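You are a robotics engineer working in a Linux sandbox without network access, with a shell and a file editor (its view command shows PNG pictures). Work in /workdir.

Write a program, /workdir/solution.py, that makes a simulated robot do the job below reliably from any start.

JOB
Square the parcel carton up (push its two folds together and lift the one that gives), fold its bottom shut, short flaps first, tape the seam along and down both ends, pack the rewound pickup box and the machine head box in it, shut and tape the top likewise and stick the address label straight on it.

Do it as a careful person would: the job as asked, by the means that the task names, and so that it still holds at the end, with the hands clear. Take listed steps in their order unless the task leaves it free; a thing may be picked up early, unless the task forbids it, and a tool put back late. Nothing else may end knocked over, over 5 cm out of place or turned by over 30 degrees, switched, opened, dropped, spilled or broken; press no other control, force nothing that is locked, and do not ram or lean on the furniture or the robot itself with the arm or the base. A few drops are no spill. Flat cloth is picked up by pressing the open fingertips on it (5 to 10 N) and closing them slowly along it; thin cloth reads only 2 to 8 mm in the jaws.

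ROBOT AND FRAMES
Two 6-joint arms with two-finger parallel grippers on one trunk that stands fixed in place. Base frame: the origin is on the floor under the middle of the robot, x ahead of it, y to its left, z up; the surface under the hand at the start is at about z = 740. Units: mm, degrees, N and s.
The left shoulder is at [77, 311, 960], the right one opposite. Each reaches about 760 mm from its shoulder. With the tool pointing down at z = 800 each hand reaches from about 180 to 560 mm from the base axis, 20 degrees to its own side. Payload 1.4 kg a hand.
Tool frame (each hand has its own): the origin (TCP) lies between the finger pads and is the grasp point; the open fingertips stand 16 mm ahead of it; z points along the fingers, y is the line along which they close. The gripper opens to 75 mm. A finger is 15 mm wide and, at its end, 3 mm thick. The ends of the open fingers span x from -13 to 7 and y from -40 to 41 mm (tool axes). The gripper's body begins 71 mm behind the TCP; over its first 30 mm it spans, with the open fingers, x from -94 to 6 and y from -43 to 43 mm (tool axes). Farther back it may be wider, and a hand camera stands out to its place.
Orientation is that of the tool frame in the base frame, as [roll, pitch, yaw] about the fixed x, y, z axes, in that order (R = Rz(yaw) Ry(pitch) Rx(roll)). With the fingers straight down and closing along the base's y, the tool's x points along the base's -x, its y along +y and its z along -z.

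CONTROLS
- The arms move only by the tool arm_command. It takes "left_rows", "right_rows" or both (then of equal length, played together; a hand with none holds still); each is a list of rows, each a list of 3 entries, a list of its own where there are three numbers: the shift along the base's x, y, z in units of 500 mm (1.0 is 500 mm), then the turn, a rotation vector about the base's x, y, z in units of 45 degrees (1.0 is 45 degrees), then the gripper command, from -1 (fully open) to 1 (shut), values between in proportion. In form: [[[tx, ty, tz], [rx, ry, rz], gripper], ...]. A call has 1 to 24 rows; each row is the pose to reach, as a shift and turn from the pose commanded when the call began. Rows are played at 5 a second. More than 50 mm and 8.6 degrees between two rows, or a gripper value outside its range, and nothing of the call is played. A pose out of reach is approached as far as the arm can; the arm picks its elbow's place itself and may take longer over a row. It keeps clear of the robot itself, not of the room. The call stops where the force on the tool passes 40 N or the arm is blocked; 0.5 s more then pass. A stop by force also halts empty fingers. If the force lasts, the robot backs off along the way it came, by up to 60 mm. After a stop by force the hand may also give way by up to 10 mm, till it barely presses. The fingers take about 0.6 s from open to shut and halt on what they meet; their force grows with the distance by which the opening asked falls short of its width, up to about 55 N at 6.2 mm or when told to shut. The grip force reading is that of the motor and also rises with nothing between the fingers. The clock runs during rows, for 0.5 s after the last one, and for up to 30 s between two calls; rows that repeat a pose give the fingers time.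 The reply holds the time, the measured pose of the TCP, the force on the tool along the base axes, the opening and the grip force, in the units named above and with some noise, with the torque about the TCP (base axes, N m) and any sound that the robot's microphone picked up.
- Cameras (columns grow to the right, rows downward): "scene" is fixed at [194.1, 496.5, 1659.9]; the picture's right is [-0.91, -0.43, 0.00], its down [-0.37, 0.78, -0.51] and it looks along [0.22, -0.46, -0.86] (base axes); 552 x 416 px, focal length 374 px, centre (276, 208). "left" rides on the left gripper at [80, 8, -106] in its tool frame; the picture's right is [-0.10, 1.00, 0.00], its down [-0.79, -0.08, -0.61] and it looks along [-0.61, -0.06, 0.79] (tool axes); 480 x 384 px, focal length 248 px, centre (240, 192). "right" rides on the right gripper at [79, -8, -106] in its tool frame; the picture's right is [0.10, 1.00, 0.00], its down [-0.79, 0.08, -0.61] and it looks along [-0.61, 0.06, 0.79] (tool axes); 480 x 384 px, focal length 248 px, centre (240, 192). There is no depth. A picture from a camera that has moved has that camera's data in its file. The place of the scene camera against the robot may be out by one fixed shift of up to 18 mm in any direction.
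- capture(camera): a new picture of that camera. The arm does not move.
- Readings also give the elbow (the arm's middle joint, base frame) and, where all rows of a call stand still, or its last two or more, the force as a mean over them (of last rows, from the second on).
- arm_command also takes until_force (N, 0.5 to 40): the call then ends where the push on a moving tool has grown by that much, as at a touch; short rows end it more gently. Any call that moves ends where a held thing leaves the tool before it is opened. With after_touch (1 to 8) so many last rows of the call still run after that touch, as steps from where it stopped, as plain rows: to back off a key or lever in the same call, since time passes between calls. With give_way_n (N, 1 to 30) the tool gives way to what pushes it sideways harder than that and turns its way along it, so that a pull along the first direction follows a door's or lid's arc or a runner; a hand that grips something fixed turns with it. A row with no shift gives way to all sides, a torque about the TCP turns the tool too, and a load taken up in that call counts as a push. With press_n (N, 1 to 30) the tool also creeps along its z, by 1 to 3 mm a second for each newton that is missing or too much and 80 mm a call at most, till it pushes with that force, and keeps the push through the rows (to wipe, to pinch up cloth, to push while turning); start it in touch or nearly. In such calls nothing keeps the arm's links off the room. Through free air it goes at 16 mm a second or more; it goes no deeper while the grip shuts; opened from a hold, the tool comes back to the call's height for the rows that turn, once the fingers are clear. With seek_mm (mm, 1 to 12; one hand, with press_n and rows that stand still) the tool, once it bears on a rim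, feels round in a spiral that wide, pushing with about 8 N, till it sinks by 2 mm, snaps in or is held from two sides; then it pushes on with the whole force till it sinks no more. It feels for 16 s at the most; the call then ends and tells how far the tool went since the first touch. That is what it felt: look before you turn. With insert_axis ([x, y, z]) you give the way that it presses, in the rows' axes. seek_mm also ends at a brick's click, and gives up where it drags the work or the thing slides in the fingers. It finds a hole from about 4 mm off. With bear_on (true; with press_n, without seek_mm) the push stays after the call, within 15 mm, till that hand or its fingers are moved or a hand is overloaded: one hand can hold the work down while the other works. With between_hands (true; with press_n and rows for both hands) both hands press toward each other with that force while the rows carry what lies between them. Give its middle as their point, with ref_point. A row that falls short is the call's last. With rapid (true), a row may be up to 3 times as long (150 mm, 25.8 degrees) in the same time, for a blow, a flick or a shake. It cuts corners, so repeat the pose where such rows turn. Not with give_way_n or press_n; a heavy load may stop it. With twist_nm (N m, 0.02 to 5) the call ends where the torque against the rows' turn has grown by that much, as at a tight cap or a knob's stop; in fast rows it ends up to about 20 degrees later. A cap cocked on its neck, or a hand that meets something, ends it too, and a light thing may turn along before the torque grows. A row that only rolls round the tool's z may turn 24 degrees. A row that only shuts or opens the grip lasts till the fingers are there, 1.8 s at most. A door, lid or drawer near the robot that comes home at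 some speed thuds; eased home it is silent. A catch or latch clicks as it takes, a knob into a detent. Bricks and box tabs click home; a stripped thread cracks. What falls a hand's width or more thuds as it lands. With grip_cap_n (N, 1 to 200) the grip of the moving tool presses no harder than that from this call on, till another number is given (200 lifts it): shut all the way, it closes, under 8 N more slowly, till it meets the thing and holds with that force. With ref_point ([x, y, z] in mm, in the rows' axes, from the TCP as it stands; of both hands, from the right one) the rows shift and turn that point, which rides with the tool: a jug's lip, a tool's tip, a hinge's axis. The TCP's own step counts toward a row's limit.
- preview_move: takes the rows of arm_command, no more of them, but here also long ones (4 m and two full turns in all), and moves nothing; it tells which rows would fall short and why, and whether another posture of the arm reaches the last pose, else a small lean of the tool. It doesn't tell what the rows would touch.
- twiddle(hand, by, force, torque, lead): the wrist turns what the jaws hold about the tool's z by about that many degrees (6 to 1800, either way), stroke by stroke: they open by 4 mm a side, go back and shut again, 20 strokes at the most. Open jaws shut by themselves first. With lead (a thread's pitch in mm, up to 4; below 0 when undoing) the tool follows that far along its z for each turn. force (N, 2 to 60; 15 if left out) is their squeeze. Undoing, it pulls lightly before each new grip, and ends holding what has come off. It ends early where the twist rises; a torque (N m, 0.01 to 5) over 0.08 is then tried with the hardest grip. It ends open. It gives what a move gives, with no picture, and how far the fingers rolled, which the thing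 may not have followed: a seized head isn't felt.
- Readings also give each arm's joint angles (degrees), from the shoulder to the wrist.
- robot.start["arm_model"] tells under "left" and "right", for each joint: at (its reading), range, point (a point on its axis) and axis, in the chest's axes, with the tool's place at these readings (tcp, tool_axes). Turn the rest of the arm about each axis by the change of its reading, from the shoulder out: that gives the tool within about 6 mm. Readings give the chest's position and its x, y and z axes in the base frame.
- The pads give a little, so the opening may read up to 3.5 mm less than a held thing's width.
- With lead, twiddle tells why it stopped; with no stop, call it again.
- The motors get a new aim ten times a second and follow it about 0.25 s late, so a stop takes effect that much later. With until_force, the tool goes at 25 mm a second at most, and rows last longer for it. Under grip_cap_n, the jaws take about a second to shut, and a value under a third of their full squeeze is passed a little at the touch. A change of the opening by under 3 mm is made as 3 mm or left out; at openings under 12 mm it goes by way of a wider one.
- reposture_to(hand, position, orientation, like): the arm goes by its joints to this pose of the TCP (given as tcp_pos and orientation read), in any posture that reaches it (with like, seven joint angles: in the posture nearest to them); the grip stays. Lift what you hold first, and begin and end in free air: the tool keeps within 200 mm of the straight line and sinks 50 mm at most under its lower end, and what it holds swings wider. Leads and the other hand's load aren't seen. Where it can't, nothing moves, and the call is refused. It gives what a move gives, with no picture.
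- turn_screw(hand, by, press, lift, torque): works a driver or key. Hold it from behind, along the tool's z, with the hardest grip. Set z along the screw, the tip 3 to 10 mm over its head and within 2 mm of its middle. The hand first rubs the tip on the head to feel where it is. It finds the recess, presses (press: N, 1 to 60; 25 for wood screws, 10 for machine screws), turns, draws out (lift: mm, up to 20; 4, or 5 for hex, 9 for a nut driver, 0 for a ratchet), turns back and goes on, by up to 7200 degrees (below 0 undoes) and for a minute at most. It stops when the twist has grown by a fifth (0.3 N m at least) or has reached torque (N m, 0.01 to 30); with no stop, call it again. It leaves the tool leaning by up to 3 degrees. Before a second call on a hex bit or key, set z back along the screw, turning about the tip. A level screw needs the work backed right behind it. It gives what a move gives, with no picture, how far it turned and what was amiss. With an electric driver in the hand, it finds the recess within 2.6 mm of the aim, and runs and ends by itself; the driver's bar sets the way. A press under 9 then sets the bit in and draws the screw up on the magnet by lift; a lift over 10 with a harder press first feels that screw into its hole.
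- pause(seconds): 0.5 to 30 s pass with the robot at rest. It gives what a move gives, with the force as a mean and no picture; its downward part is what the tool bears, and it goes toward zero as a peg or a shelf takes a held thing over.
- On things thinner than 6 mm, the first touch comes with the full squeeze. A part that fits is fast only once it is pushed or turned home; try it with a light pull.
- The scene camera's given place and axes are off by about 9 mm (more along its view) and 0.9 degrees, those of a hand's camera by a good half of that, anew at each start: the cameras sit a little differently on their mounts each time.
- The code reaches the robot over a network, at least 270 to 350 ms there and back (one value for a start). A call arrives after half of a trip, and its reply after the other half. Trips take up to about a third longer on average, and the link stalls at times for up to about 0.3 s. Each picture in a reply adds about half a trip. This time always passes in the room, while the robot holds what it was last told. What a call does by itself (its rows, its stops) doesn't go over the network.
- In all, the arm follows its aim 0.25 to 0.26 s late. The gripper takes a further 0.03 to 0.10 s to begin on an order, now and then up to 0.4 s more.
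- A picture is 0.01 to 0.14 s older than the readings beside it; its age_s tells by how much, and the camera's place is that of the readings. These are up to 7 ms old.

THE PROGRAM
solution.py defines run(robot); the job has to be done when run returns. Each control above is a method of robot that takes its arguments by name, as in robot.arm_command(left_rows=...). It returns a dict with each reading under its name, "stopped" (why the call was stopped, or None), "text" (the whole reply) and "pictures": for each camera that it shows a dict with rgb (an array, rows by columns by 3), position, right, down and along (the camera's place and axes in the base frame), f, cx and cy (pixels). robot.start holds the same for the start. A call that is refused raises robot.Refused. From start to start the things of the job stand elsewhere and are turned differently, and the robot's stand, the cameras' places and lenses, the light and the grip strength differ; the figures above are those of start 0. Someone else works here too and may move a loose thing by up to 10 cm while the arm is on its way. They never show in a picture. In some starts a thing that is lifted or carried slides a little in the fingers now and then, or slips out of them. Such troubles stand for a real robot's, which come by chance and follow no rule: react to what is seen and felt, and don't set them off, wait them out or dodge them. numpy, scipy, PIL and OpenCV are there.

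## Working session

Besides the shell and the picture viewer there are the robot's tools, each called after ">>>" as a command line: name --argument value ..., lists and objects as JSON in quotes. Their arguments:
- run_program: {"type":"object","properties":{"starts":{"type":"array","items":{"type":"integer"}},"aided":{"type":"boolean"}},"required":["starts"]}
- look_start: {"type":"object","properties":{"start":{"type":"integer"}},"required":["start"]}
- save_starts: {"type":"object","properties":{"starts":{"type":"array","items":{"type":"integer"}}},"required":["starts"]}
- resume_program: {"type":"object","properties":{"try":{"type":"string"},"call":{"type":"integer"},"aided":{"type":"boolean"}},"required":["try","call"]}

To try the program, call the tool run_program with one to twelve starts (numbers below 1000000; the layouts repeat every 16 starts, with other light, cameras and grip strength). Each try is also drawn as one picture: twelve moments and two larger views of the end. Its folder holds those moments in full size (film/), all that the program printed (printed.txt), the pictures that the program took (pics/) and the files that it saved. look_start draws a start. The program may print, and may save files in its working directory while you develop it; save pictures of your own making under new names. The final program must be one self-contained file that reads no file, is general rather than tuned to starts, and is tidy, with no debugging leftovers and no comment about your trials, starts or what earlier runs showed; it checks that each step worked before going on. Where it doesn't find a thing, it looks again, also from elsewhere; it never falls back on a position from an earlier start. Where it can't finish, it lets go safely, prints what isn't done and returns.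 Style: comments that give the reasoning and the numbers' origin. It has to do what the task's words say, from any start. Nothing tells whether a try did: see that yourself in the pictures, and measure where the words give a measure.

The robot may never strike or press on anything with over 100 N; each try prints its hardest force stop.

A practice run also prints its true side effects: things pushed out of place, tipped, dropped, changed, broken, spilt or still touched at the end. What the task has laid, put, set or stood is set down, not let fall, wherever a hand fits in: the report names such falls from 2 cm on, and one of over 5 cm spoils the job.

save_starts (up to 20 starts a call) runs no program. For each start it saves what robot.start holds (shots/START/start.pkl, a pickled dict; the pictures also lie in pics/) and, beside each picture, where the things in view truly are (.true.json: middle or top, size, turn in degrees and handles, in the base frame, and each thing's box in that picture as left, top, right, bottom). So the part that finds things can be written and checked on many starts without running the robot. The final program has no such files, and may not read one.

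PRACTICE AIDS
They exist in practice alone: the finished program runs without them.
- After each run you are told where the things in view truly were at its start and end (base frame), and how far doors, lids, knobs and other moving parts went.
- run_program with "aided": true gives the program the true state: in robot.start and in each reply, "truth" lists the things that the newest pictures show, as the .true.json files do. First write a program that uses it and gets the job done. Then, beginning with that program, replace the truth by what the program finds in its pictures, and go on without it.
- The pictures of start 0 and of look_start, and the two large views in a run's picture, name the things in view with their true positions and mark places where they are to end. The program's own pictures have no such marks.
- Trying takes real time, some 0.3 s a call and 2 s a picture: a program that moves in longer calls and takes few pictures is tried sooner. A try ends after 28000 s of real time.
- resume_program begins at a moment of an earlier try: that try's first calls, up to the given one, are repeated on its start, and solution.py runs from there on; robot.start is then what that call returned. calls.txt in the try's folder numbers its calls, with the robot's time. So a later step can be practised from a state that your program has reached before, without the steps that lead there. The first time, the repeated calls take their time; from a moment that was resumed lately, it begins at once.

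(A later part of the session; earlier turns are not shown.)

```bash
cd /workdir; cat core.py
```

```text
import functools
import itertools
import re
from collections import namedtuple

import cv2
import numpy as np
from scipy.optimize import least_squares
from scipy.sparse.csgraph import dijkstra
from scipy.spatial.transform import Rotation


# ---------------------------------------------------------------- geometry

def V(*a):
    return np.array(a, float)


X, Y, Z = np.eye(3)
HANDS = ('left', 'right')
TABLE = 740.0


def unit(v):
    return np.asarray(v, float) / np.linalg.norm(v)


def sin(deg):
    return np.sin(np.radians(deg))


def cos(deg):
    return np.cos(np.radians(deg))


def exp(turn):
    """Rotation matrix of a rotation vector in degrees."""
    return cv2.Rodrigues(np.radians(turn))[0]


def log(R):
    return np.degrees(Rotation.from_matrix(R).as_rotvec())


def Rz(deg):
    return exp(Z * deg)


def heading(deg):
    return V(cos(deg), sin(deg), 0)


def azimuth(v):
    return np.degrees(np.arctan2(v[1], v[0]))


def wrap(deg, period=360):
    return (deg + period / 2) % period - period / 2


def cross(a, b):
    return V(a[1] * b[2] - a[2] * b[1], a[2] * b[0] - a[0] * b[2], a[0] * b[1] - a[1] * b[0])


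def frame(z, x):
    """Axes with this z, and x as near to the given one as can be."""
    z = unit(z)
    x = unit(x - z * (x @ z))
    return np.array([x, cross(z, x), z]).T


def blend(A, B, t):
    return exp(log(B @ A.T) * t) @ A


DOWN = frame(-Z, -X)


def tool(az, tilt, roll=0):
    """Fingers leaning by tilt from straight down toward az; at roll 0 the camera trails."""
    return Rz(az) @ exp(-Y * tilt) @ DOWN @ Rz(roll)


Box = namedtuple('Box', 'c R size')


def box_distance(P, box):
    d = np.abs((P - box.c) @ box.R) - np.asarray(box.size) / 2
    return np.linalg.norm(np.maximum(d, 0), axis=-1) + np.minimum(d.max(-1), 0)


# ---------------------------------------------------------------- the arms

# Link lengths and joint ranges as robot.start["arm_model"] gives them.
BASE = {'left': V(60, 300, 960), 'right': V(60, -300, 960)}
UPPER, FORE, WRIST, CRANK = 264.0, 252.2, 74.0, 13.76
HAND = V(44, 0, 166.3)
Q_MIN, Q_MAX = V(-140, -88, 2, -88, -88, -118), V(140, 118, 175, 88, 88, 118)
# Each joint is a spring (N m/rad): torque reading over deflection.
STIFFNESS = V(80, 80, 80, 10, 10, 10)
TIP = V(0, 0, 16)


def ik(hand, p, R):
    """Joint angles, least margin to a limit (degrees) and points along the links; takes stacks."""
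    W = p - R @ HAND - BASE[hand]
    a = np.arctan2(W[..., 1], W[..., 0])
    ca, sa = np.cos(a), np.sin(a)

    def in_plane(v):
        return ca * v[..., 0] + sa * v[..., 1], ca * v[..., 1] - sa * v[..., 0], v[..., 2]

    def point(r, z):
        return BASE[hand] + np.stack([(20 + r) * ca, (20 + r) * sa, z], -1)

    zx, zy, zz = in_plane(R[..., 2])
    xx, xy, xz = in_plane(R[..., 0])
    yaw, pitch = np.arcsin(np.clip(zy, -1, 1)), np.arctan2(-zz, zx)
    cp, sp = np.cos(pitch), np.sin(pitch)
    roll = np.arctan2(np.cos(yaw) * xy - np.sin(yaw) * (xx * cp - xz * sp), -xx * sp - xz * cp)
    r, z = np.hypot(W[..., 0], W[..., 1]) - 20 - WRIST * cp, W[..., 2] + WRIST * sp
    d = np.hypot(r, z)
    bend = np.arccos(np.clip((d * d - UPPER ** 2 - FORE ** 2) / (2 * UPPER * FORE), -1, 1))
    j2 = np.arctan2(r, z) - np.arctan2(FORE * np.sin(bend), UPPER + FORE * np.cos(bend))
    j3 = bend + np.radians(CRANK)
    q = np.degrees(np.stack([a, j2, j3, pitch + np.pi / 2 - j2 - j3, yaw, roll], -1))
    margin = np.minimum(np.minimum(q - Q_MIN, Q_MAX - q).min(-1), (UPPER + FORE - d) / 2)
    elbow, wrist, last = point(UPPER * np.sin(j2), UPPER * np.cos(j2)), point(r, z), W + BASE[hand]
    motor = last + 55 * np.stack([sp * ca, sp * sa, cp], -1)
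    links = np.stack([elbow, .67 * elbow + .33 * wrist, .33 * elbow + .67 * wrist, wrist, last, motor], -2)
    return q, margin, links


def fk(hand, q):
    """TCP and axes at these joint angles; takes stacks."""
    a, j2, j3, j4, yaw, roll = np.moveaxis(q, -1, 0)[..., None]
    fore, pitch = j2 + j3 - CRANK, j2 + j3 + j4 - 90
    out, side = cos(a) * X + sin(a) * Y, cos(a) * Y - sin(a) * X
    ahead, below = cos(pitch) * out - sin(pitch) * Z, -sin(pitch) * out - cos(pitch) * Z
    last = (BASE[hand] + out * (20 + UPPER * sin(j2) + FORE * sin(fore))
            + Z * (UPPER * cos(j2) + FORE * cos(fore)) + WRIST * ahead)
    z, y = cos(yaw) * ahead + sin(yaw) * side, cos(yaw) * side - sin(yaw) * ahead
    x = cos(roll) * below + sin(roll) * y
    R = np.stack([x, np.cross(z, x), z], -1)
    return last + R @ HAND, R


def jacobian(hand, q):
    """Rows: the TCP's shift (m) and turn (rad) for one radian of each joint."""
    p, R = fk(hand, q)
    A, pitch = Rz(q[0]), q[1] + q[2] + q[3] - 90
    shoulder = BASE[hand] + 20 * A[:, 0]
    elbow = shoulder + A @ V(sin(q[1]), 0, cos(q[1])) * UPPER
    last = p - R @ HAND
    wrist = last - A @ V(cos(pitch), 0, -sin(pitch)) * WRIST
    axes = np.array([Z, A[:, 1], A[:, 1], A[:, 1], A @ V(sin(pitch), 0, cos(pitch)), R[:, 2]])
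    points = np.array([BASE[hand], shoulder, elbow, wrist, last, last])
    return np.vstack([np.cross(axes, p - points).T / 1000, axes.T])


def wrench(force, arm=0 * Z):
    """Force (N) and torque (N m) about the TCP, for a force that acts arm (mm) away from it."""
    return np.concatenate([force, cross(arm, force) / 1000])


@functools.lru_cache(None)
def hand_points(hand, opening):
    """Balls (middles in tool axes, radii) that cover the fin-shaped fingers, body and camera."""
    balls = []
    for side in (-1, 1):
        for z, x0, x1, thick in [(15, -7, 6, 3), (0, -17, 7, 4), (-18, -32, 8, 7), (-38, -50, 10, 14),
                                 (-50, -68, 11, 18), (-60, -92, 12, 21), (-70, -92, 12, 21)]:
            for x in np.linspace(x0, x1, 2 + int((x1 - x0) / 30)):
                balls += [(x, side * opening / 2, z, 0), (x, side * (opening / 2 + thick), z, 0)]
    balls += [(x, y, z, 0) for x in (-90, -44, 6) for y in (-43, 0, 43) for z in (-71, -85)]
    balls += [(-44, 0, -105, 30), (-44, 0, -135, 30), (-72, 0, -95, 18), (10, 0, -110, 8),
              (45, 0, -110, 8), (82, 8 if hand == 'left' else -8, -108, 18)]
    balls = np.array(balls, float)
    return balls[:, :3], balls[:, 3]


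def arm_balls(hand, p, R, opening):
    """Balls that cover hand and arm at these poses, their radii, and the joint margin."""
    _, margin, links = ik(hand, p, R)
    P, radii = hand_points(hand, opening)
    P = p[..., None, :] + P @ np.swapaxes(R, -1, -2)
    return np.concatenate([P, links], -2), np.r_[radii, 45, 38, 38, 42, 35, 36], margin


# The robot's own platform and mast, measured in the scene camera's pictures.
BODY = [Box(V(40, 0, 873), np.eye(3), (250, 850, 50)), Box(V(-40, 0, 1300), np.eye(3), (70, 70, 850)),
        *[Box(base - Z * 25, np.eye(3), (130, 130, 110)) for base in BASE.values()]]


def clearance(P, radii, boxes, floor=TABLE):
    """Least distance of each set of balls from the table and the boxes."""
    d = (P[..., 2] - radii).min(-1) - floor
    for box in boxes:
        d = np.minimum(d, (box_distance(P, box) - radii).min(-1))
    return d


def arm_boxes(hand, p, R, opening):
    """The arm as an obstacle for the other one."""
    links = ik(hand, p, R)[2]
    boxes = [Box(p + R @ V(*c), R, size) for c, size in
             [((-5, 0, -4), (26, opening + 12, 40)), ((-21, 0, -34), (62, opening + 28, 22)),
              ((-41, 0, -58), (104, opening + 42, 28)), ((-44, 0, -85), (100, 86, 30)),
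              ((-44, 0, -135), (64, 64, 70)), ((50, 0, -108), (100, 44, 36))]]
    for a, b in (BASE[hand], links[0]), (links[0], links[3]), (links[3], links[4]), (links[4], links[5]):
        boxes.append(Box((a + b) / 2, frame(b - a, V(.3, .5, .8)), (76, 76, np.linalg.norm(b - a) + 60)))
    return boxes


def find_route(hand, start, goal, opening, boxes, held=None, wanted=25):
    """Joint angles along a free way between two postures, or None. A roadmap is searched, and
    only the legs of the shortest way are checked. Near its ends the way may be as tight as they are."""
    def room(q):
        p, R = fk(hand, q)
        P, radii, margin = arm_balls(hand, p, R, opening)
        if held is not None:
            P = np.concatenate([P, p[:, None] + held[0] @ np.swapaxes(R, 1, 2)], 1)
            radii = np.r_[radii, held[1]]
        return np.where(margin > min(3, tightest), clearance(P, radii, boxes), -99), p

    def leg(a, b):
        return a + (b - a) * np.linspace(0, 1, 2 + int(np.abs(b - a) @ lever / 22))[:, None]

    def free(q):
        d, p = room(q)
        near = [e - 2 + .25 * np.linalg.norm(p - at, axis=1) for e, at in zip(ends, places)]
        return d >= np.minimum(wanted, np.minimum(*near))

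    lever = V(8, 8, 7, 4, 3, 2)  # about the mm that the hand moves for a degree of each joint
    tightest = min(ik(hand, *fk(hand, q))[1] for q in (start, goal)) - 1
    ends, places = room(np.array([start, goal]))
    random = np.random.default_rng(0)
    for count in 0, 120, 500:
        nodes = [start, goal]
        for q in start, goal:
            p, R = fk(hand, q)
            for back, up in itertools.product((0, 40, 90), (0, 40, 90, 160)):
                nodes.append(ik(hand, p - R[:, 2] * back + Z * up, R)[0])
        t = random.random((count, 1))
        around = start + (goal - start) * t + random.normal(size=(count, 6)) * V(18, 18, 22, 22, 20, 25)
        nodes = np.vstack([nodes, around + V(0, -12, -5, 0, 0, 0)])
        keep = free(nodes) & (nodes > Q_MIN).all(1) & (nodes < Q_MAX).all(1)
        keep[:2] = True
        nodes = nodes[keep]
        cost = np.linalg.norm((nodes[:, None] - nodes) * lever, axis=2) + 40
        checked = set()
        for _ in range(40 + count):
            length, before = dijkstra(cost, indices=0, return_predecessors=True)
            if not np.isfinite(length[1]):
                break
            route = [1]
            while route[0]:
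                route.insert(0, before[route[0]])
            for i, j in zip(route, route[1:]):
                if (i, j) not in checked and not free(leg(nodes[i], nodes[j])).all():
                    cost[i, j] = cost[j, i] = 0
                    break
                checked.add((i, j))
            else:
                return np.vstack([leg(nodes[i], nodes[j])[1:] for i, j in zip(route, route[1:])])
    return None


# A wanted state of a hand: TCP, axes, opening (mm) and the wrench that it is to exert.
Way = namedtuple('Way', 'p R opening push', defaults=(None,) * 4)
FREE = np.zeros(6)


def fill(last, way):
    """What a way leaves out stays as it was."""
    return Way(*(a if b is None else b for a, b in zip(last, way)))


class Arms:
    """Plays wanted poses on the robot. The joints are springs, so a push or a carried weight
    is made by commanding each joint beyond its wanted angle by torque / stiffness."""

    def __init__(self, robot):
        self.robot, self.reply = robot, robot.start
        self.load = {h: (0.0, 0 * Z) for h in HANDS}
        self.sent = {h: self.pose(h) for h in HANDS}
        self.want = {h: Way(*self.pose(h), 75, FREE) for h in HANDS}

    def call(self, name, **args):
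        reply = getattr(self.robot, name)(**args)
        if 'left_tcp_pos' in reply:
            self.reply = reply
        return reply

    def pose(self, hand):
        R = Rotation.from_euler('xyz', self.reply[hand + '_orientation'], degrees=True).as_matrix()
        return np.array(self.reply[hand + '_tcp_pos'], float), R

    def opening(self, hand):
        return self.reply[hand + '_opening']

    def weight(self, hand, R):
        newtons, middle = self.load[hand]
        return wrench(newtons * Z, R @ middle)

    def command(self, hand, way):
        q = ik(hand, way.p, way.R)[0]
        J = jacobian(hand, q)
        bend = J.T @ (way.push + self.weight(hand, way.R)) / STIFFNESS
        # The robot calls an arm blocked once its command lies some 75 mm from it.
        bend *= .06 / max(.06, np.linalg.norm(J[:3] @ bend))
        return fk(hand, np.clip(q + np.degrees(bend), Q_MIN + 1, Q_MAX - 1))

    def line(self, hand, ways, step=35, turn=7, start=None):
        """Rows along straight lines through these ways; what a way leaves out stays as it was."""
        rows, last = [], start or self.want[hand]
        for way in ways:
            way = fill(last, way)
            spin = log(way.R @ last.R.T)
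            n = int(np.ceil(max(1, np.linalg.norm(way.p - last.p) / step, np.linalg.norm(spin) / turn,
                                np.linalg.norm(way.push[:3] - last.push[:3]) / 2.5)))
            for t in np.arange(1, n + 1) / n:
                rows.append(Way(last.p + (way.p - last.p) * t, exp(spin * t) @ last.R, way.opening,
                                last.push + (way.push - last.push) * t))
            last = way
        return rows

    def play(self, paths, **options):
        """Plays rows for one hand or both together; returns why it was stopped, or None."""
        paths = {h: list(itertools.accumulate(rows, fill, initial=self.want[h]))[1:] for h, rows in paths.items()}
        n = max(len(rows) for rows in paths.values())
        steps, last = [], dict(self.sent)
        for i in range(n):
            ways = {h: rows[min(i, len(rows) - 1)] for h, rows in paths.items()}
            poses = {h: self.command(h, way) for h, way in ways.items()}
            parts = int(np.ceil(max(max(1, np.linalg.norm(p - last[h][0]) / 48,
                                        np.linalg.norm(log(R @ last[h][1].T)) / 8.3)
                                    for h, (p, R) in poses.items())))
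            for t in np.arange(1, parts + 1) / parts:
                steps.append({h: (last[h][0] + (p - last[h][0]) * t, blend(last[h][1], R, t), ways[h])
                              for h, (p, R) in poses.items()})
            last.update(poses)
        for i in range(0, len(steps), 24):
            chunk = steps[i:i + 24]
            rows = {h + '_rows': self.rows(h, [(*s[h][:2], s[h][2].opening) for s in chunk]) for h in paths}
            reply = self.call('arm_command', **rows, **options)
            for h in paths:
                self.sent[h], self.want[h] = chunk[-1][h][:2], chunk[-1][h][2]
            if reply['stopped'] or 'as far as the arm can' in reply['text']:
                self.recover(paths)
                return reply['stopped'] or 'out of reach'
        return None

    def rows(self, hand, poses):
        p0, R0 = self.sent[hand]
        return [[((p - p0) / 500).tolist(), (log(R @ R0.T) / 45).tolist(), float(np.clip(1 - opening / 37.5, -1, 1))]
                for p, R, opening in poses]

    def reaches(self, hand, ways):
        """Asks the robot whether its own guard would let the hand take these ways."""
        commands = [self.command(hand, fill(self.want[hand], way)) for way in ways[:12]]
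        start, goal = ik(hand, *self.sent[hand])[0], ik(hand, *commands[0])[0]
        lead = list(zip(*fk(hand, start + (goal - start) * V(.25, .5, .75)[:, None])))
        try:
            text = self.call('preview_move', **{hand + '_rows': self.rows(hand, [(*c, 0) for c in lead + commands])})['text']
        except self.robot.Refused:
            return True
        return not any(int(row) > len(lead) for row in re.findall(r"row (\d+): the arm would meet the robot", text))

    def recover(self, hands):
        """After a stop the commanded pose isn't told, so it is set anew to where the hand is."""
        for h in hands:
            p, R = self.pose(h)
            self.sent[h], self.want[h] = (p, R), Way(p, R, self.want[h].opening, FREE)
            try:
                self.call('reposture_to', hand=h, position=self.reply[h + '_tcp_pos'],
                          orientation=self.reply[h + '_orientation'], like=self.reply[h + '_joint angles'])
            except self.robot.Refused:
                # The motors' torque then shows it roughly.
                q = ik(h, p, R)[0]
                felt = np.r_[self.reply[h + '_contact_force'], self.reply[h + '_torque']]
                self.sent[h] = fk(h, q - np.degrees(jacobian(h, q).T @ felt / STIFFNESS))

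    def move(self, hand, *ways, step=35, turn=7, **options):
        return self.play({hand: self.line(hand, ways, step, turn)}, **options)

    def move_both(self, left, right, step=35, turn=7):
        return self.play({'left': self.line('left', left, step, turn),
                          'right': self.line('right', right, step, turn)})

    def shift(self, hand, by, **options):
        return self.move(hand, Way(self.want[hand].p + by), **options)

    def grip(self, hand, opening, **options):
        way = self.want[hand]._replace(opening=opening)
        return self.play({hand: [way] * 3}, **options)

    def error(self, hand):
        """How far the hand is from where it is wanted: shift (mm) and turn (degrees)."""
        (p, R), want = self.pose(hand), self.want[hand]
        return p - want.p, log(R @ want.R.T)

    def exerted(self, hand, point=TIP):
        """The force (N) that the hand exerts at this point of the tool, from the springs' deflection."""
        p, R = self.pose(hand)
        q = ik(hand, p, R)[0]
        J = jacobian(hand, q)
        torque = STIFFNESS * np.radians(ik(hand, *self.sent[hand])[0] - q) - J.T @ self.weight(hand, R)
        A = J.T @ np.array([wrench(e, R @ point) for e in np.eye(3)]).T
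        friction = V(.8, .8, .8, .15, .15, .15)
        return np.linalg.lstsq(A / friction[:, None], torque / friction, rcond=None)[0]
```

```bash
cd /workdir; sed -n 1,480p job.py
```

```text
from core import *


# ---------------------------------------------------------------- the things

# Carton: half the distances between the walls' middle planes, half the walls' height, a flap.
HALF = V(111.75, 76.75, 50.5)
FLAP, CARD = 76.0, 3.5
SIDES = {'left': X, 'right': -X, 'near': Y, 'far': -Y}
# From the walls' middle down to the table: on the open flaps, and on the shut bottom.
ON_FLAPS, ON_BOTTOM = HALF[2] + FLAP, HALF[2] + CARD
# With the seam at this azimuth the left arm comes along it and the right arm across it.
SEAM = 128


class Carton(namedtuple('Carton', 'c R foot skew')):
    """Middle of the walls and axes: x along the seam to the left, z out of the end being worked on.
    Skew is the sine of the angle by which the walls are out of square."""

    def at(self, x, y, z):
        return self.c + self.R @ V(x + y * self.skew, y, z)

    def top(self, x, y, z=0):
        return self.at(x, y, ON_BOTTOM - 1 + z)

    def flap(self, side, angle):
        """Middle of the hinge and axes: y out of the outer face, z up the flap. 90 degrees is shut."""
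        n = SIDES[side]
        hinge = n * HALF + Z * (HALF[2] - 4 * abs(n[0]))  # the short flaps fold under the long ones
        up, out = Z * cos(angle) - n * sin(angle), n * cos(angle) + Z * sin(angle)
        return self.at(*hinge), self.R @ np.array([cross(out, up), out, up]).T

    def flap_box(self, side, angle):
        hinge, F = self.flap(side, angle)
        return Box(hinge + F[:, 2] * FLAP / 2, F, (144 if SIDES[side][0] else 214, 12, FLAP))

    def walls(self):
        return [Box(self.at(*(n * (HALF + 4) + Z * (HALF[2] - self.foot) / 2)), self.R,
                    V(227, 157, HALF[2] + self.foot) * (1 - abs(n)) + 12 * abs(n)) for n in SIDES.values()]

    def block(self, flaps=FLAP):
        height = self.foot + HALF[2] + flaps
        return Box(self.at(0, 0, height / 2 - self.foot), self.R, (227 + 157 * abs(self.skew), 157, height))

    def pinch(self, side, angle, along, skew, sign, opening=0):
        """A grip on a long flap's faces, 20 mm from its edge."""
        hinge, F = self.flap(side, angle)
        z = self.R[:, 0] * sin(skew) - F[:, 2] * cos(skew)
        return Way(hinge + F[:, 2] * (FLAP - 20) + self.R[:, 0] * along, frame(z, sign * cross(F[:, 1], z)),
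                   opening, FREE)


def tipped(edge, az, tilt, foot, skew):
    """The carton on its way from lying (0) to standing (90), about the edge that it rolls over."""
    R = exp(heading(az) * (tilt - 90)) @ Rz(az)
    return Carton(edge - Carton(0, R, foot, skew).at(0, HALF[1] + CARD / 2, -foot), R, foot, skew)


# The gun's frame lies in its roller: x from the handle to the nose, y toward the roll, z along the axle.
GUN_PARTS = [((-107, 60, 0), (110, 110, 58)), ((-30, 12, 0), (84, 50, 58)), ((-231, 34.5, 0), (128, 22, 32))]
GUN_BALLS = np.array([(-285, 34.5, 0, 20), (-250, 34.5, 0, 20), (-107, 60, 0, 58), (-50, 15, 0, 32), (0, 0, 0, 28)])
GUN_WEIGHT, GUN_MIDDLE, ROLLER = 4.4, V(-115, 50, 0), 11.0
BOX_WEIGHT = 2.0
GOODS = {'rewound pickup box': V(110, 52, 40), 'machine head box': V(125, 50, 35)}
LABEL = V(114, 76, 0)

Pose = namedtuple('Pose', 'p R')


def within(frame_, inner):
    return Pose(frame_.p + frame_.R @ inner.p, frame_.R @ inner.R)


def inverse(pose):
    return Pose(-pose.p @ pose.R, pose.R.T)


def gun_boxes(gun):
    return [Box(gun.p + gun.R @ V(*c), gun.R, size) for c, size in GUN_PARTS]


def handle_grip(lean, along, turn):
    """The hand in the gun's frame, its jaws across the handle."""
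    return Pose(V(along, 34.5, 0), exp(-Y * lean) @ DOWN @ Rz(turn))


CARRYING, TAPING = handle_grip(10, -212, 0), handle_grip(22, -195, 180)


def box_grip(lean, roll, along, turn):
    """The hand in the frame of a box's top, its jaws across the box."""
    return Pose(heading(turn) * along - Z * 5, tool(turn, lean, roll))


def box_of(name, top):
    return Box(top.p - top.R[:, 2] * GOODS[name][2] / 2, top.R, GOODS[name])


def taping(carton, along, up, tilt):
    """The gun with its roller on the seam's line, its handle rising by tilt toward where it goes."""
    t = carton.R[:, 0]
    return Pose(carton.top(along, 0, up), frame(cross(Z, t), -t * cos(tilt) - Z * sin(tilt)))


def at_tip(point, R, force=0 * Z, opening=0, tip=TIP):
    """The way that brings this point of the tool to a place, where it exerts a force."""
    return Way(point - R @ tip, R, opening, wrench(force, R @ tip))


def backed(way, by, opening=None):
    """The same way, drawn back along the fingers."""
    return Way(way.p - way.R[:, 2] * by, way.R, way.opening if opening is None else opening, FREE)


def raised(way, by, opening=None):
    return Way(way.p + Z * by, way.R, way.opening if opening is None else opening, FREE)


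def grown(boxes, by):
    return [Box(b.c, b.R, np.add(b.size, 2 * by)) for b in boxes]


def grid(*axes):
    return list(itertools.product(*axes))


OTHER = {'left': 'right', 'right': 'left'}


class Trouble(Exception):
    """A step didn't work."""


class Moved(Trouble):
    """A thing isn't where it was."""


class Job(Arms):
    def __init__(self, robot):
        super().__init__(robot)
        self.things = {}  # name: the boxes that it takes up
        self.carries = {h: None for h in HANDS}  # balls round what a hand holds, in its axes
        self.goods = {}
        self.eye = np.array(robot.start['pictures']['scene']['position']) if 'scene' in robot.start['pictures'] else None

    # ------------------------------------------------------------ planning

    def room(self, *skip):
        return BODY + [box for name, boxes in self.things.items() if name not in skip for box in boxes]

    def arm(self, hand, *ways):
        """The arm at these ways, or where it is; the robot's own guard wants 40 mm between the hands."""
        return [box for way in ways or [self.want[hand]] for box in grown(arm_boxes(hand, *way[:3]), 12)]

    def rate(self, hand, paths, boxes, touched=(), held=None):
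        """The least of joint margin and clearance along each path. Only the fingertips may come
        near the touched boxes, which are given for all ways of a path at once or for each one."""
        p, R = (np.array([[way[i] for way in path] for path in paths]) for i in (0, 1))
        score = 1.5 * ik(hand, p, R)[1].min(1)
        able = score > 0
        for k, way in enumerate(paths[0]):
            P, radii, _ = arm_balls(hand, p[able, k], R[able, k], way.opening)
            palm = np.r_[hand_points(hand, 0)[0][:, 2] < -30, [True] * 6]
            near = touched[k] if touched and isinstance(touched[0], list) else touched
            gap = np.minimum(clearance(P, radii, boxes, -1e3), clearance(P[:, palm], radii[palm], near) + 4)
            if held is not None:
                load = p[able, k, None] + held[0] @ np.swapaxes(R[able, k], 1, 2)
                gap = np.minimum(gap, clearance(load, held[1], boxes, -1e3))
            score[able] = np.minimum(score[able], gap)
        return score

    def plan(self, hand, path, options, boxes, touched=(), cost=None, held=None):
        """The option whose path has the most room; beyond 22 mm (15 degrees) only its cost counts."""
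        score = self.rate(hand, [path(*option) for option in options], boxes, touched, held)
        merit = (np.minimum(score, 22) + .02 * np.minimum(score, 50) + 3 * np.minimum(score - 4, 0)
                 - [cost(*option) if cost else 0 for option in options])
        ranked = np.argsort(-merit)[:8]
        best = next((i for i in ranked if self.reaches(hand, path(*options[i]))), ranked[0])
        self.planned(hand, path, options[best], score[best])
        return options[best]

    def planned(self, hand, path, option, score):
        if score < -6:
            raise Trouble(f'the {hand} hand finds no room for {path.__name__}')

    def go(self, hand, way, *skip):
        """Through free air, round everything that is known."""
        last = self.want[hand]
        way = fill(last, way)
        ends = [ik(hand, w.p, w.R)[0] for w in (last, way)]
        route = find_route(hand, *ends, max(last.opening, way.opening),
                           self.room(*skip) + self.arm(OTHER[hand]), self.carries[hand])
        if route is None:
            raise Trouble(f'the {hand} hand finds no free way')
        route = np.vstack([route[1:-1:2], route[-1:]])
        self.play({hand: [Way(p, R, way.opening, FREE) for p, R in zip(*fk(hand, route))]})

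    def play(self, paths, **options):
        stopped = super().play(paths, **options)
        if stopped:
            raise Trouble(stopped)

    def against(self, hand, ways, step=8):
        """Plays ways while the other hand, which holds the carton, takes up their level force."""
        rows, hold = self.line(hand, ways, step, 5), self.want[OTHER[hand]]
        holds = [hold._replace(push=hold.push + wrench(-w.push[:3] * V(1, 1, 0), (w.p - hold.p) * V(1, 1, 0)))
                 for w in rows]
        self.play({hand: rows, OTHER[hand]: holds})
        self.want[OTHER[hand]] = hold

    def park(self, hand, *points):
        """Takes a hand out of the way, and out of the scene camera's sight of these points."""
        side, now = 1 if hand == 'left' else -1, ik(hand, *self.want[hand][:2])[0]
        rays = np.array([unit(point - self.eye) for point in points])

        def parking(az, out, up, tilt):
            return [Way(BASE[hand] + heading(side * az) * out + Z * up, tool(side * az, tilt), 75)]

        def cost(*option):
            way = parking(*option)[0]
            P, radii, _ = arm_balls(hand, way.p, way.R, 75)
            gap = np.linalg.norm(np.cross(P[:, None] - self.eye, rays), axis=-1).min(1) - radii
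            return np.maximum(40 - gap, 0).sum() / 10 + np.abs(ik(hand, way.p, way.R)[0] - now).max() / 15

        options = [(az, *rest) for az in range(-10, 81, 10) for rest in [(215, 10, 0), (260, 50, 10)]]
        self.go(hand, parking(*self.plan(hand, parking, options, self.room(), cost=cost))[0])

    # ------------------------------------------------------------ squaring up

    def fold_push(self, hand, nearer=0):
        """How a fingertip may push a fold of the flat carton: the path, its options and their cost."""
        right, ahead, _ = self.flat.R.T
        inward, fold = (right, -113) if hand == 'left' else (-right, 263)

        def pushing(tilt, skew, roll, off):
            R = tool(azimuth(inward), tilt, roll) @ exp(Y * skew)
            point = self.flat.p + right * fold + ahead * (off - nearer) + Z * 2
            return [at_tip(point + by, R, inward * newtons) for by, newtons in
                    [(-inward * 12, 0), (0, 16), *[(self.arc(hand, angle), 3) for angle in (45, 90, 125)]]]

        def cost(tilt, skew, roll, off):
            return (36 - tilt) / 5 + abs(skew) / 4 + abs(off) / 30

        return pushing, grid(range(6, 37, 6), range(-18, 19, 6), (90, -90), (-30, -10, 10, 30)), cost

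    def arc(self, hand, angle):
        """Where the right fold has got to once the walls stand at this angle; the left one stays."""
        return (self.flat.R[:, 0] * (cos(angle) - 1) + Z * sin(angle) * .95) * 150 * (hand == 'right')

    def draw_near(self):
        """Pulls the flat carton toward the robot by its far edge, if its folds are hard to get at."""
        right, ahead, _ = self.flat.R.T

        def ease(nearer):
            merits = []
            for hand in HANDS:
                path, options, cost = self.fold_push(hand, nearer)
                score = self.rate(hand, [path(*o) for o in options], self.room('carton'))
                merits.append((np.minimum(score, 18) - [cost(*o) / 2 for o in options]).max())
            return min(merits) - nearer / 30 - 3 * (nearer > 0)

        limit = self.flat.p[0] - max(self.edge + 80, 390)
        nearer = max([0, *range(40, int(limit), 25)], key=ease)
        if not nearer:
            return False

        def pulling(tilt, roll):
            edge = self.flat.p + right * 75 + ahead * ON_FLAPS
            return [at_tip(edge + ahead * out + Z * up, tool(azimuth(ahead), tilt, roll), -Z * newtons, 75)
                    for out, up, newtons in [(30, 40, 0), (30, 4, 0), (28, 0, 2), (12 - nearer, 0, 1),
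                                             (30 - nearer, 40, 0)]]

        ways = pulling(*self.plan('right', pulling, grid(range(0, 41, 8), (0, 180)), self.room('carton'),
                                  cost=lambda tilt, roll: tilt / 8))
        self.go('right', ways[0])
        self.move('right', *ways, step=12)
        self.flat = Pose(self.flat.p - ahead * nearer, self.flat.R)
        return True

    def square_up(self):
        """Pushes the folds together; the right one gives, and is lifted over the left wall's arc."""
        right, ahead, _ = self.flat.R.T
        inward, R, fold, arc = {'left': right, 'right': -right}, {}, {}, self.arc
        for hand in HANDS:
            pushing, options, cost = self.fold_push(hand)
            option = self.plan(hand, pushing, options, self.room('carton'), cost=cost)
            way = pushing(*option)[0]
            R[hand], fold[hand] = way.R, way.p + way.R @ TIP
            self.go(hand, raised(way, 45))
            if hand == 'left':
                leaning, off = 64 + option[0], option[3]  # at this angle the rising wall meets the hand's body
        self.confirm('carton')

        def both(*stages, step=8):
            self.move_both(*[[stage(h) for stage in stages] for h in HANDS], step=step)

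        def tips():
            return {h: within(Pose(*self.pose(h)), Pose(TIP, np.eye(3))).p for h in HANDS}

        # The left fingertip stands on the table as a stop. The right one has to meet the upper layer.
        both(lambda h: at_tip(fold[h] + Z * 2, R[h]), lambda h: at_tip(fold[h] - Z * 2, R[h], -Z * 4))
        self.note(f'closing {tips()["left"][2]:.0f} {tips()["right"][2]:.0f}')
        fold = tips()
        height = fold['right'][2] = fold['right'][2] + 6.5

        def pushed(angle, newtons, gap=0, lift=0):
            return lambda h: at_tip(fold[h] + arc(h, angle) - inward[h] * gap, R[h],
                                    inward[h] * newtons + Z * (lift if h == 'right' else -3))

        def width():
            return (tips()['right'] - tips()['left']) @ right

        def level():
            fold['right'][2] += .7 * (height - tips()['right'][2])

        # A push made before both tips touch would swing the right one up over the card.
        both(pushed(0, 0), pushed(0, 0))
        for step in 10, 10, 8, 8, 8, 8, 8, 8:
            before = width()
            level()
            fold['right'] += inward['right'] * step
            both(pushed(0, 0), step=4)
            self.note(f'closing {before - width():.0f} {tips()["right"][2] - height:.1f}')
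            if before - width() < step / 2 and width() < 390:
                break
        for newtons in 4, 8, 12, 16:
            level()
            for h, tip in tips().items():
                fold[h] += inward[h] * ((tip - fold[h]) @ inward[h] + 2)
            both(pushed(0, newtons), pushed(0, newtons))
            self.note(f'closing {width():.0f} {tips()["right"][2] - height:.1f}')
        before = width()
        self.note('pushed')
        both(*[pushed(angle, 16, lift=3) for angle in (0, 3, 6, 10, 14, 18)])
        self.note('lifted')
        both(*[pushed(angle, newtons, lift=2) for angle, newtons in [(24, 13), (30, 9)]])
        self.note(f'closer {before - width():.0f}')
        both(*[pushed(angle, newtons) for angle, newtons in [(38, 6), (46, 4), (58, 3), (70, 3)]])

        # The creases spring back by some 50 degrees, so the walls are bent on to 135. The left wall
        # comes to lean on the left hand's body, 96 mm up, and the carton's foot slides from under it.
        def slide(angle):
            return 96 * max(0, cos(leaning) / sin(leaning) - cos(angle) / sin(angle))

        def over(angle, inward_by, up, newtons):
            return lambda h: raised(pushed(angle, 0, slide(angle) - inward_by)(h), up)._replace(
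                push=wrench(inward[h] * newtons, R[h] @ TIP)) if h == 'right' else pushed(0, 2)(h)

        both(over(85, 0, 0, 3), over(97, 0, 0, 3), over(108, 4, 0, 3))
        for stage in (114, 18, 3, 2), (120, 26, 3, 2), (125, 32, 3, 1), (130, 38, 2, 1):
            both(over(*stage))
            self.note(f'closing {stage}')
            if stage[0] > 114 and np.linalg.norm(self.exerted('right')) > 7:
                break
        self.note('overbent')
        both(over(stage[0], 0, 30, 0), over(stage[0], -20, 75, 0), step=8)
        self.move('left', backed(self.want['left'], 70), step=15)
        az = azimuth(-right)
        self.carton = tipped(V(*(fold['left'] + right * (113 + .6 * slide(135)) + ahead * (ON_FLAPS - off))[:2], TABLE),
                             az, 0, ON_FLAPS, .1)
        self.things['carton'] = grown([self.carton.block()], 15)

    # ------------------------------------------------------------ turning the carton

    def stand_up(self):
        """Lifts the lying carton by its upper flap and stands it on the work spot, that flap's end up."""
        shape, forward = self.carton[2:], heading(SEAM - 90)
        # It hangs less steeply than it is held, and so lands some 35 mm beyond the aim.
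        goal = self.spot - forward * (HALF[1] + CARD / 2 + 35)

        def standing_up(along, skew, sign, raised_by, bent, tilts=(0, 25, 50, 70, 90)):
            edge, az = self.carton.at(0, HALF[1] + CARD / 2, -self.carton.foot), azimuth(self.carton.R[:, 0])
            ways = []
            for tilt in tilts:
                k = np.clip((tilt - 8) / 56, 0, 1)
                lift = np.interp(tilt, (0, 20, 64, 74), (0, 15, 15, 0))
                carton = tipped(edge + (goal - edge) * k + Z * lift, az + (SEAM - az) * k, tilt, *shape)
                ways.append(carton.pinch('far', np.interp(tilt, (0, 70), (-raised_by, bent)), along, skew, sign))
            return ways

        def stand(*option):
            ways = standing_up(*option)
            level = Way(self.carton.pinch('far', -5, *option[:3]).p, ways[0].R, 75, FREE)
            return [backed(level, 55), level, *ways, ways[-1]._replace(p=ways[-1].p + forward * 15 + Z * 25)]

        def cost(along, skew, sign, raised_by, bent):
            return abs(along) / 8 + abs(skew) / 15 + raised_by / 5 + bent / 3

        options = grid((-25, 0, 25), range(-45, 46, 15), (1, -1), (20, 32, 44), (0, 8, 16))
        option = self.plan('right', stand, options, self.room('carton'), cost=cost)
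        self.go('right', stand(*option)[0])
        self.confirm('carton')
        before, level, first = stand(*option)[:3]
        self.move('right', before, level, first._replace(opening=75), step=12)
        self.grip('right', 0)
        self.note('pinched')
        self.load['right'] = 2.0, V(0, 0, 0)
        self.move('right', *standing_up(*option, tilts=range(5, 71, 5)), step=15)
        self.note('hanging')
        self.load['right'] = 0.0, V(0, 0, 0)
        self.move('right', *standing_up(*option, tilts=(74, 78, 82)), step=8)
        # Where the hanging edge has landed isn't known: go on forward and down till the hand sinks no more.
        lowest = standing_up(*option)[-1].p[2]
        for _ in range(14):
            height, way = self.pose('right')[0][2], self.want['right']
            p = way.p + forward * 13
            p[2] = max(p[2] - 12, height - 15)
            self.move('right', Way(p), step=6)
            self.note('landing')
            if height - self.pose('right')[0][2] < 3 and height < lowest + 14:
                break
        self.move('right', Way(self.pose('right')[0] - forward * 10))
        self.grip('right', 50)
        self.move('right', raised(self.want['right'], 25), backed(raised(self.want['right'], 25), 25), step=20)
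        self.carton = tipped(goal + forward * 35, SEAM, 90, *shape)
        self.things['carton'] = [self.carton.block()]

    def swing(self, az):
        """Turns the carton to the right on the table: pushed at its left end, it pivots on the right one."""
        carton = self.carton
        turn, pivot = az - azimuth(carton.R[:, 0]), carton.top(-105, 0)
        contact = carton.top(92, HALF[1] + CARD / 2 + 3, -22) - pivot

        def swinging(skew, tilt, roll):
            return [at_tip(pivot + Rz(angle) @ contact, tool(az - 80 + skew, tilt, roll))
                    for angle in np.linspace(7, turn, 5)]

        option = self.plan('right', swinging, grid((-30, 0, 30), (20, 30, 40), (-90, 0, 90)), self.room('carton'),
                           [[carton.block(CARD)]] + [[]] * 4, lambda skew, tilt, roll: abs(skew) / 10 + abs(tilt - 30) / 5)
        ways = swinging(*option)
        self.go('right', raised(ways[0], 40))
        self.move('right', *ways, step=9)
        self.move('right', backed(ways[-2], 10), raised(ways[-2], 50), step=20)
        self.carton = carton._replace(c=pivot + Rz(turn) @ (carton.c - pivot), R=Rz(az))
        self.things['carton'] = grown([self.carton.block(CARD)], 10)

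    def roll_over(self):
        """Lays the carton on its far wall. It hangs from two pads on its end walls, near the upper
        near edge, and turns between them by its own weight. Only the pads grip on card, not the
        fingers' backs, so each hand is open and bears with the inner edge of its lower fingertip."""
        carton = self.carton
        az, pivot = azimuth(carton.R[:, 0]), V(0, HALF[1] + CARD / 2 - 22, ON_BOTTOM - 1 - 36)
        last_az, start = 102, carton.at(*pivot)
        edge = self.spot - heading(last_az - 90) * 70
        arm = carton.R.T @ (start - carton.at(0, -HALF[1] - CARD / 2, -ON_FLAPS))

        def landing(angle):
            return edge + Rz(last_az) @ exp(X * angle) @ arm

        high = TABLE + np.linalg.norm(arm) + 18
        stations = [(start, az), (start + Z * 25, az), (V(*start[:2], high) + heading(az - 90) * 30, az),
                    (V(*landing(52)[:2], high), last_az), *[(landing(a), last_az) for a in (62, 72, 81, 90)]]

        def pad(hand, option, station, gap=0, newtons=0, lift=0):
            (swing, roll), (p, az) = option, station
            out = heading(az) * (1 if hand == 'left' else -1)
            R = exp(heading(az) * swing) @ tool(azimuth(-out), 48, roll)
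            return at_tip(p + out * (HALF[0] + CARD / 2 + gap), R, Z * lift - out * newtons, 75,
                          V(0, 37.5 * np.sign(R[:, 1] @ out), 16))

        grips = {}
        for hand in HANDS:
            def rolling(*option):
                return [pad(hand, option, stations[0], 25), *[pad(hand, option, s) for s in stations[::2]],
                        pad(hand, option, stations[-1], 25)]

            grips[hand] = self.plan(hand, rolling, grid(range(-50, 21, 10), (90, -90)), self.room('carton'),
                                    cost=lambda swing, roll: abs(swing + 15) / 10)
            self.go(hand, pad(hand, grips[hand], stations[0], 25))
        self.confirm('carton')

        def both(*stages, step=10):
            self.move_both(*[[pad(h, grips[h], *stage) for stage in stages] for h in HANDS], step=step, turn=3)

        both((stations[0], 0, 0), (stations[0], 0, 7), step=7)
        self.note('squeezed')
        both(*[(s, 0, 7, 1.3) for s in stations[1:3]], step=7)
        self.note('lifted')
        both((stations[3], 0, 7, 1.3))
        self.note('carried')
```

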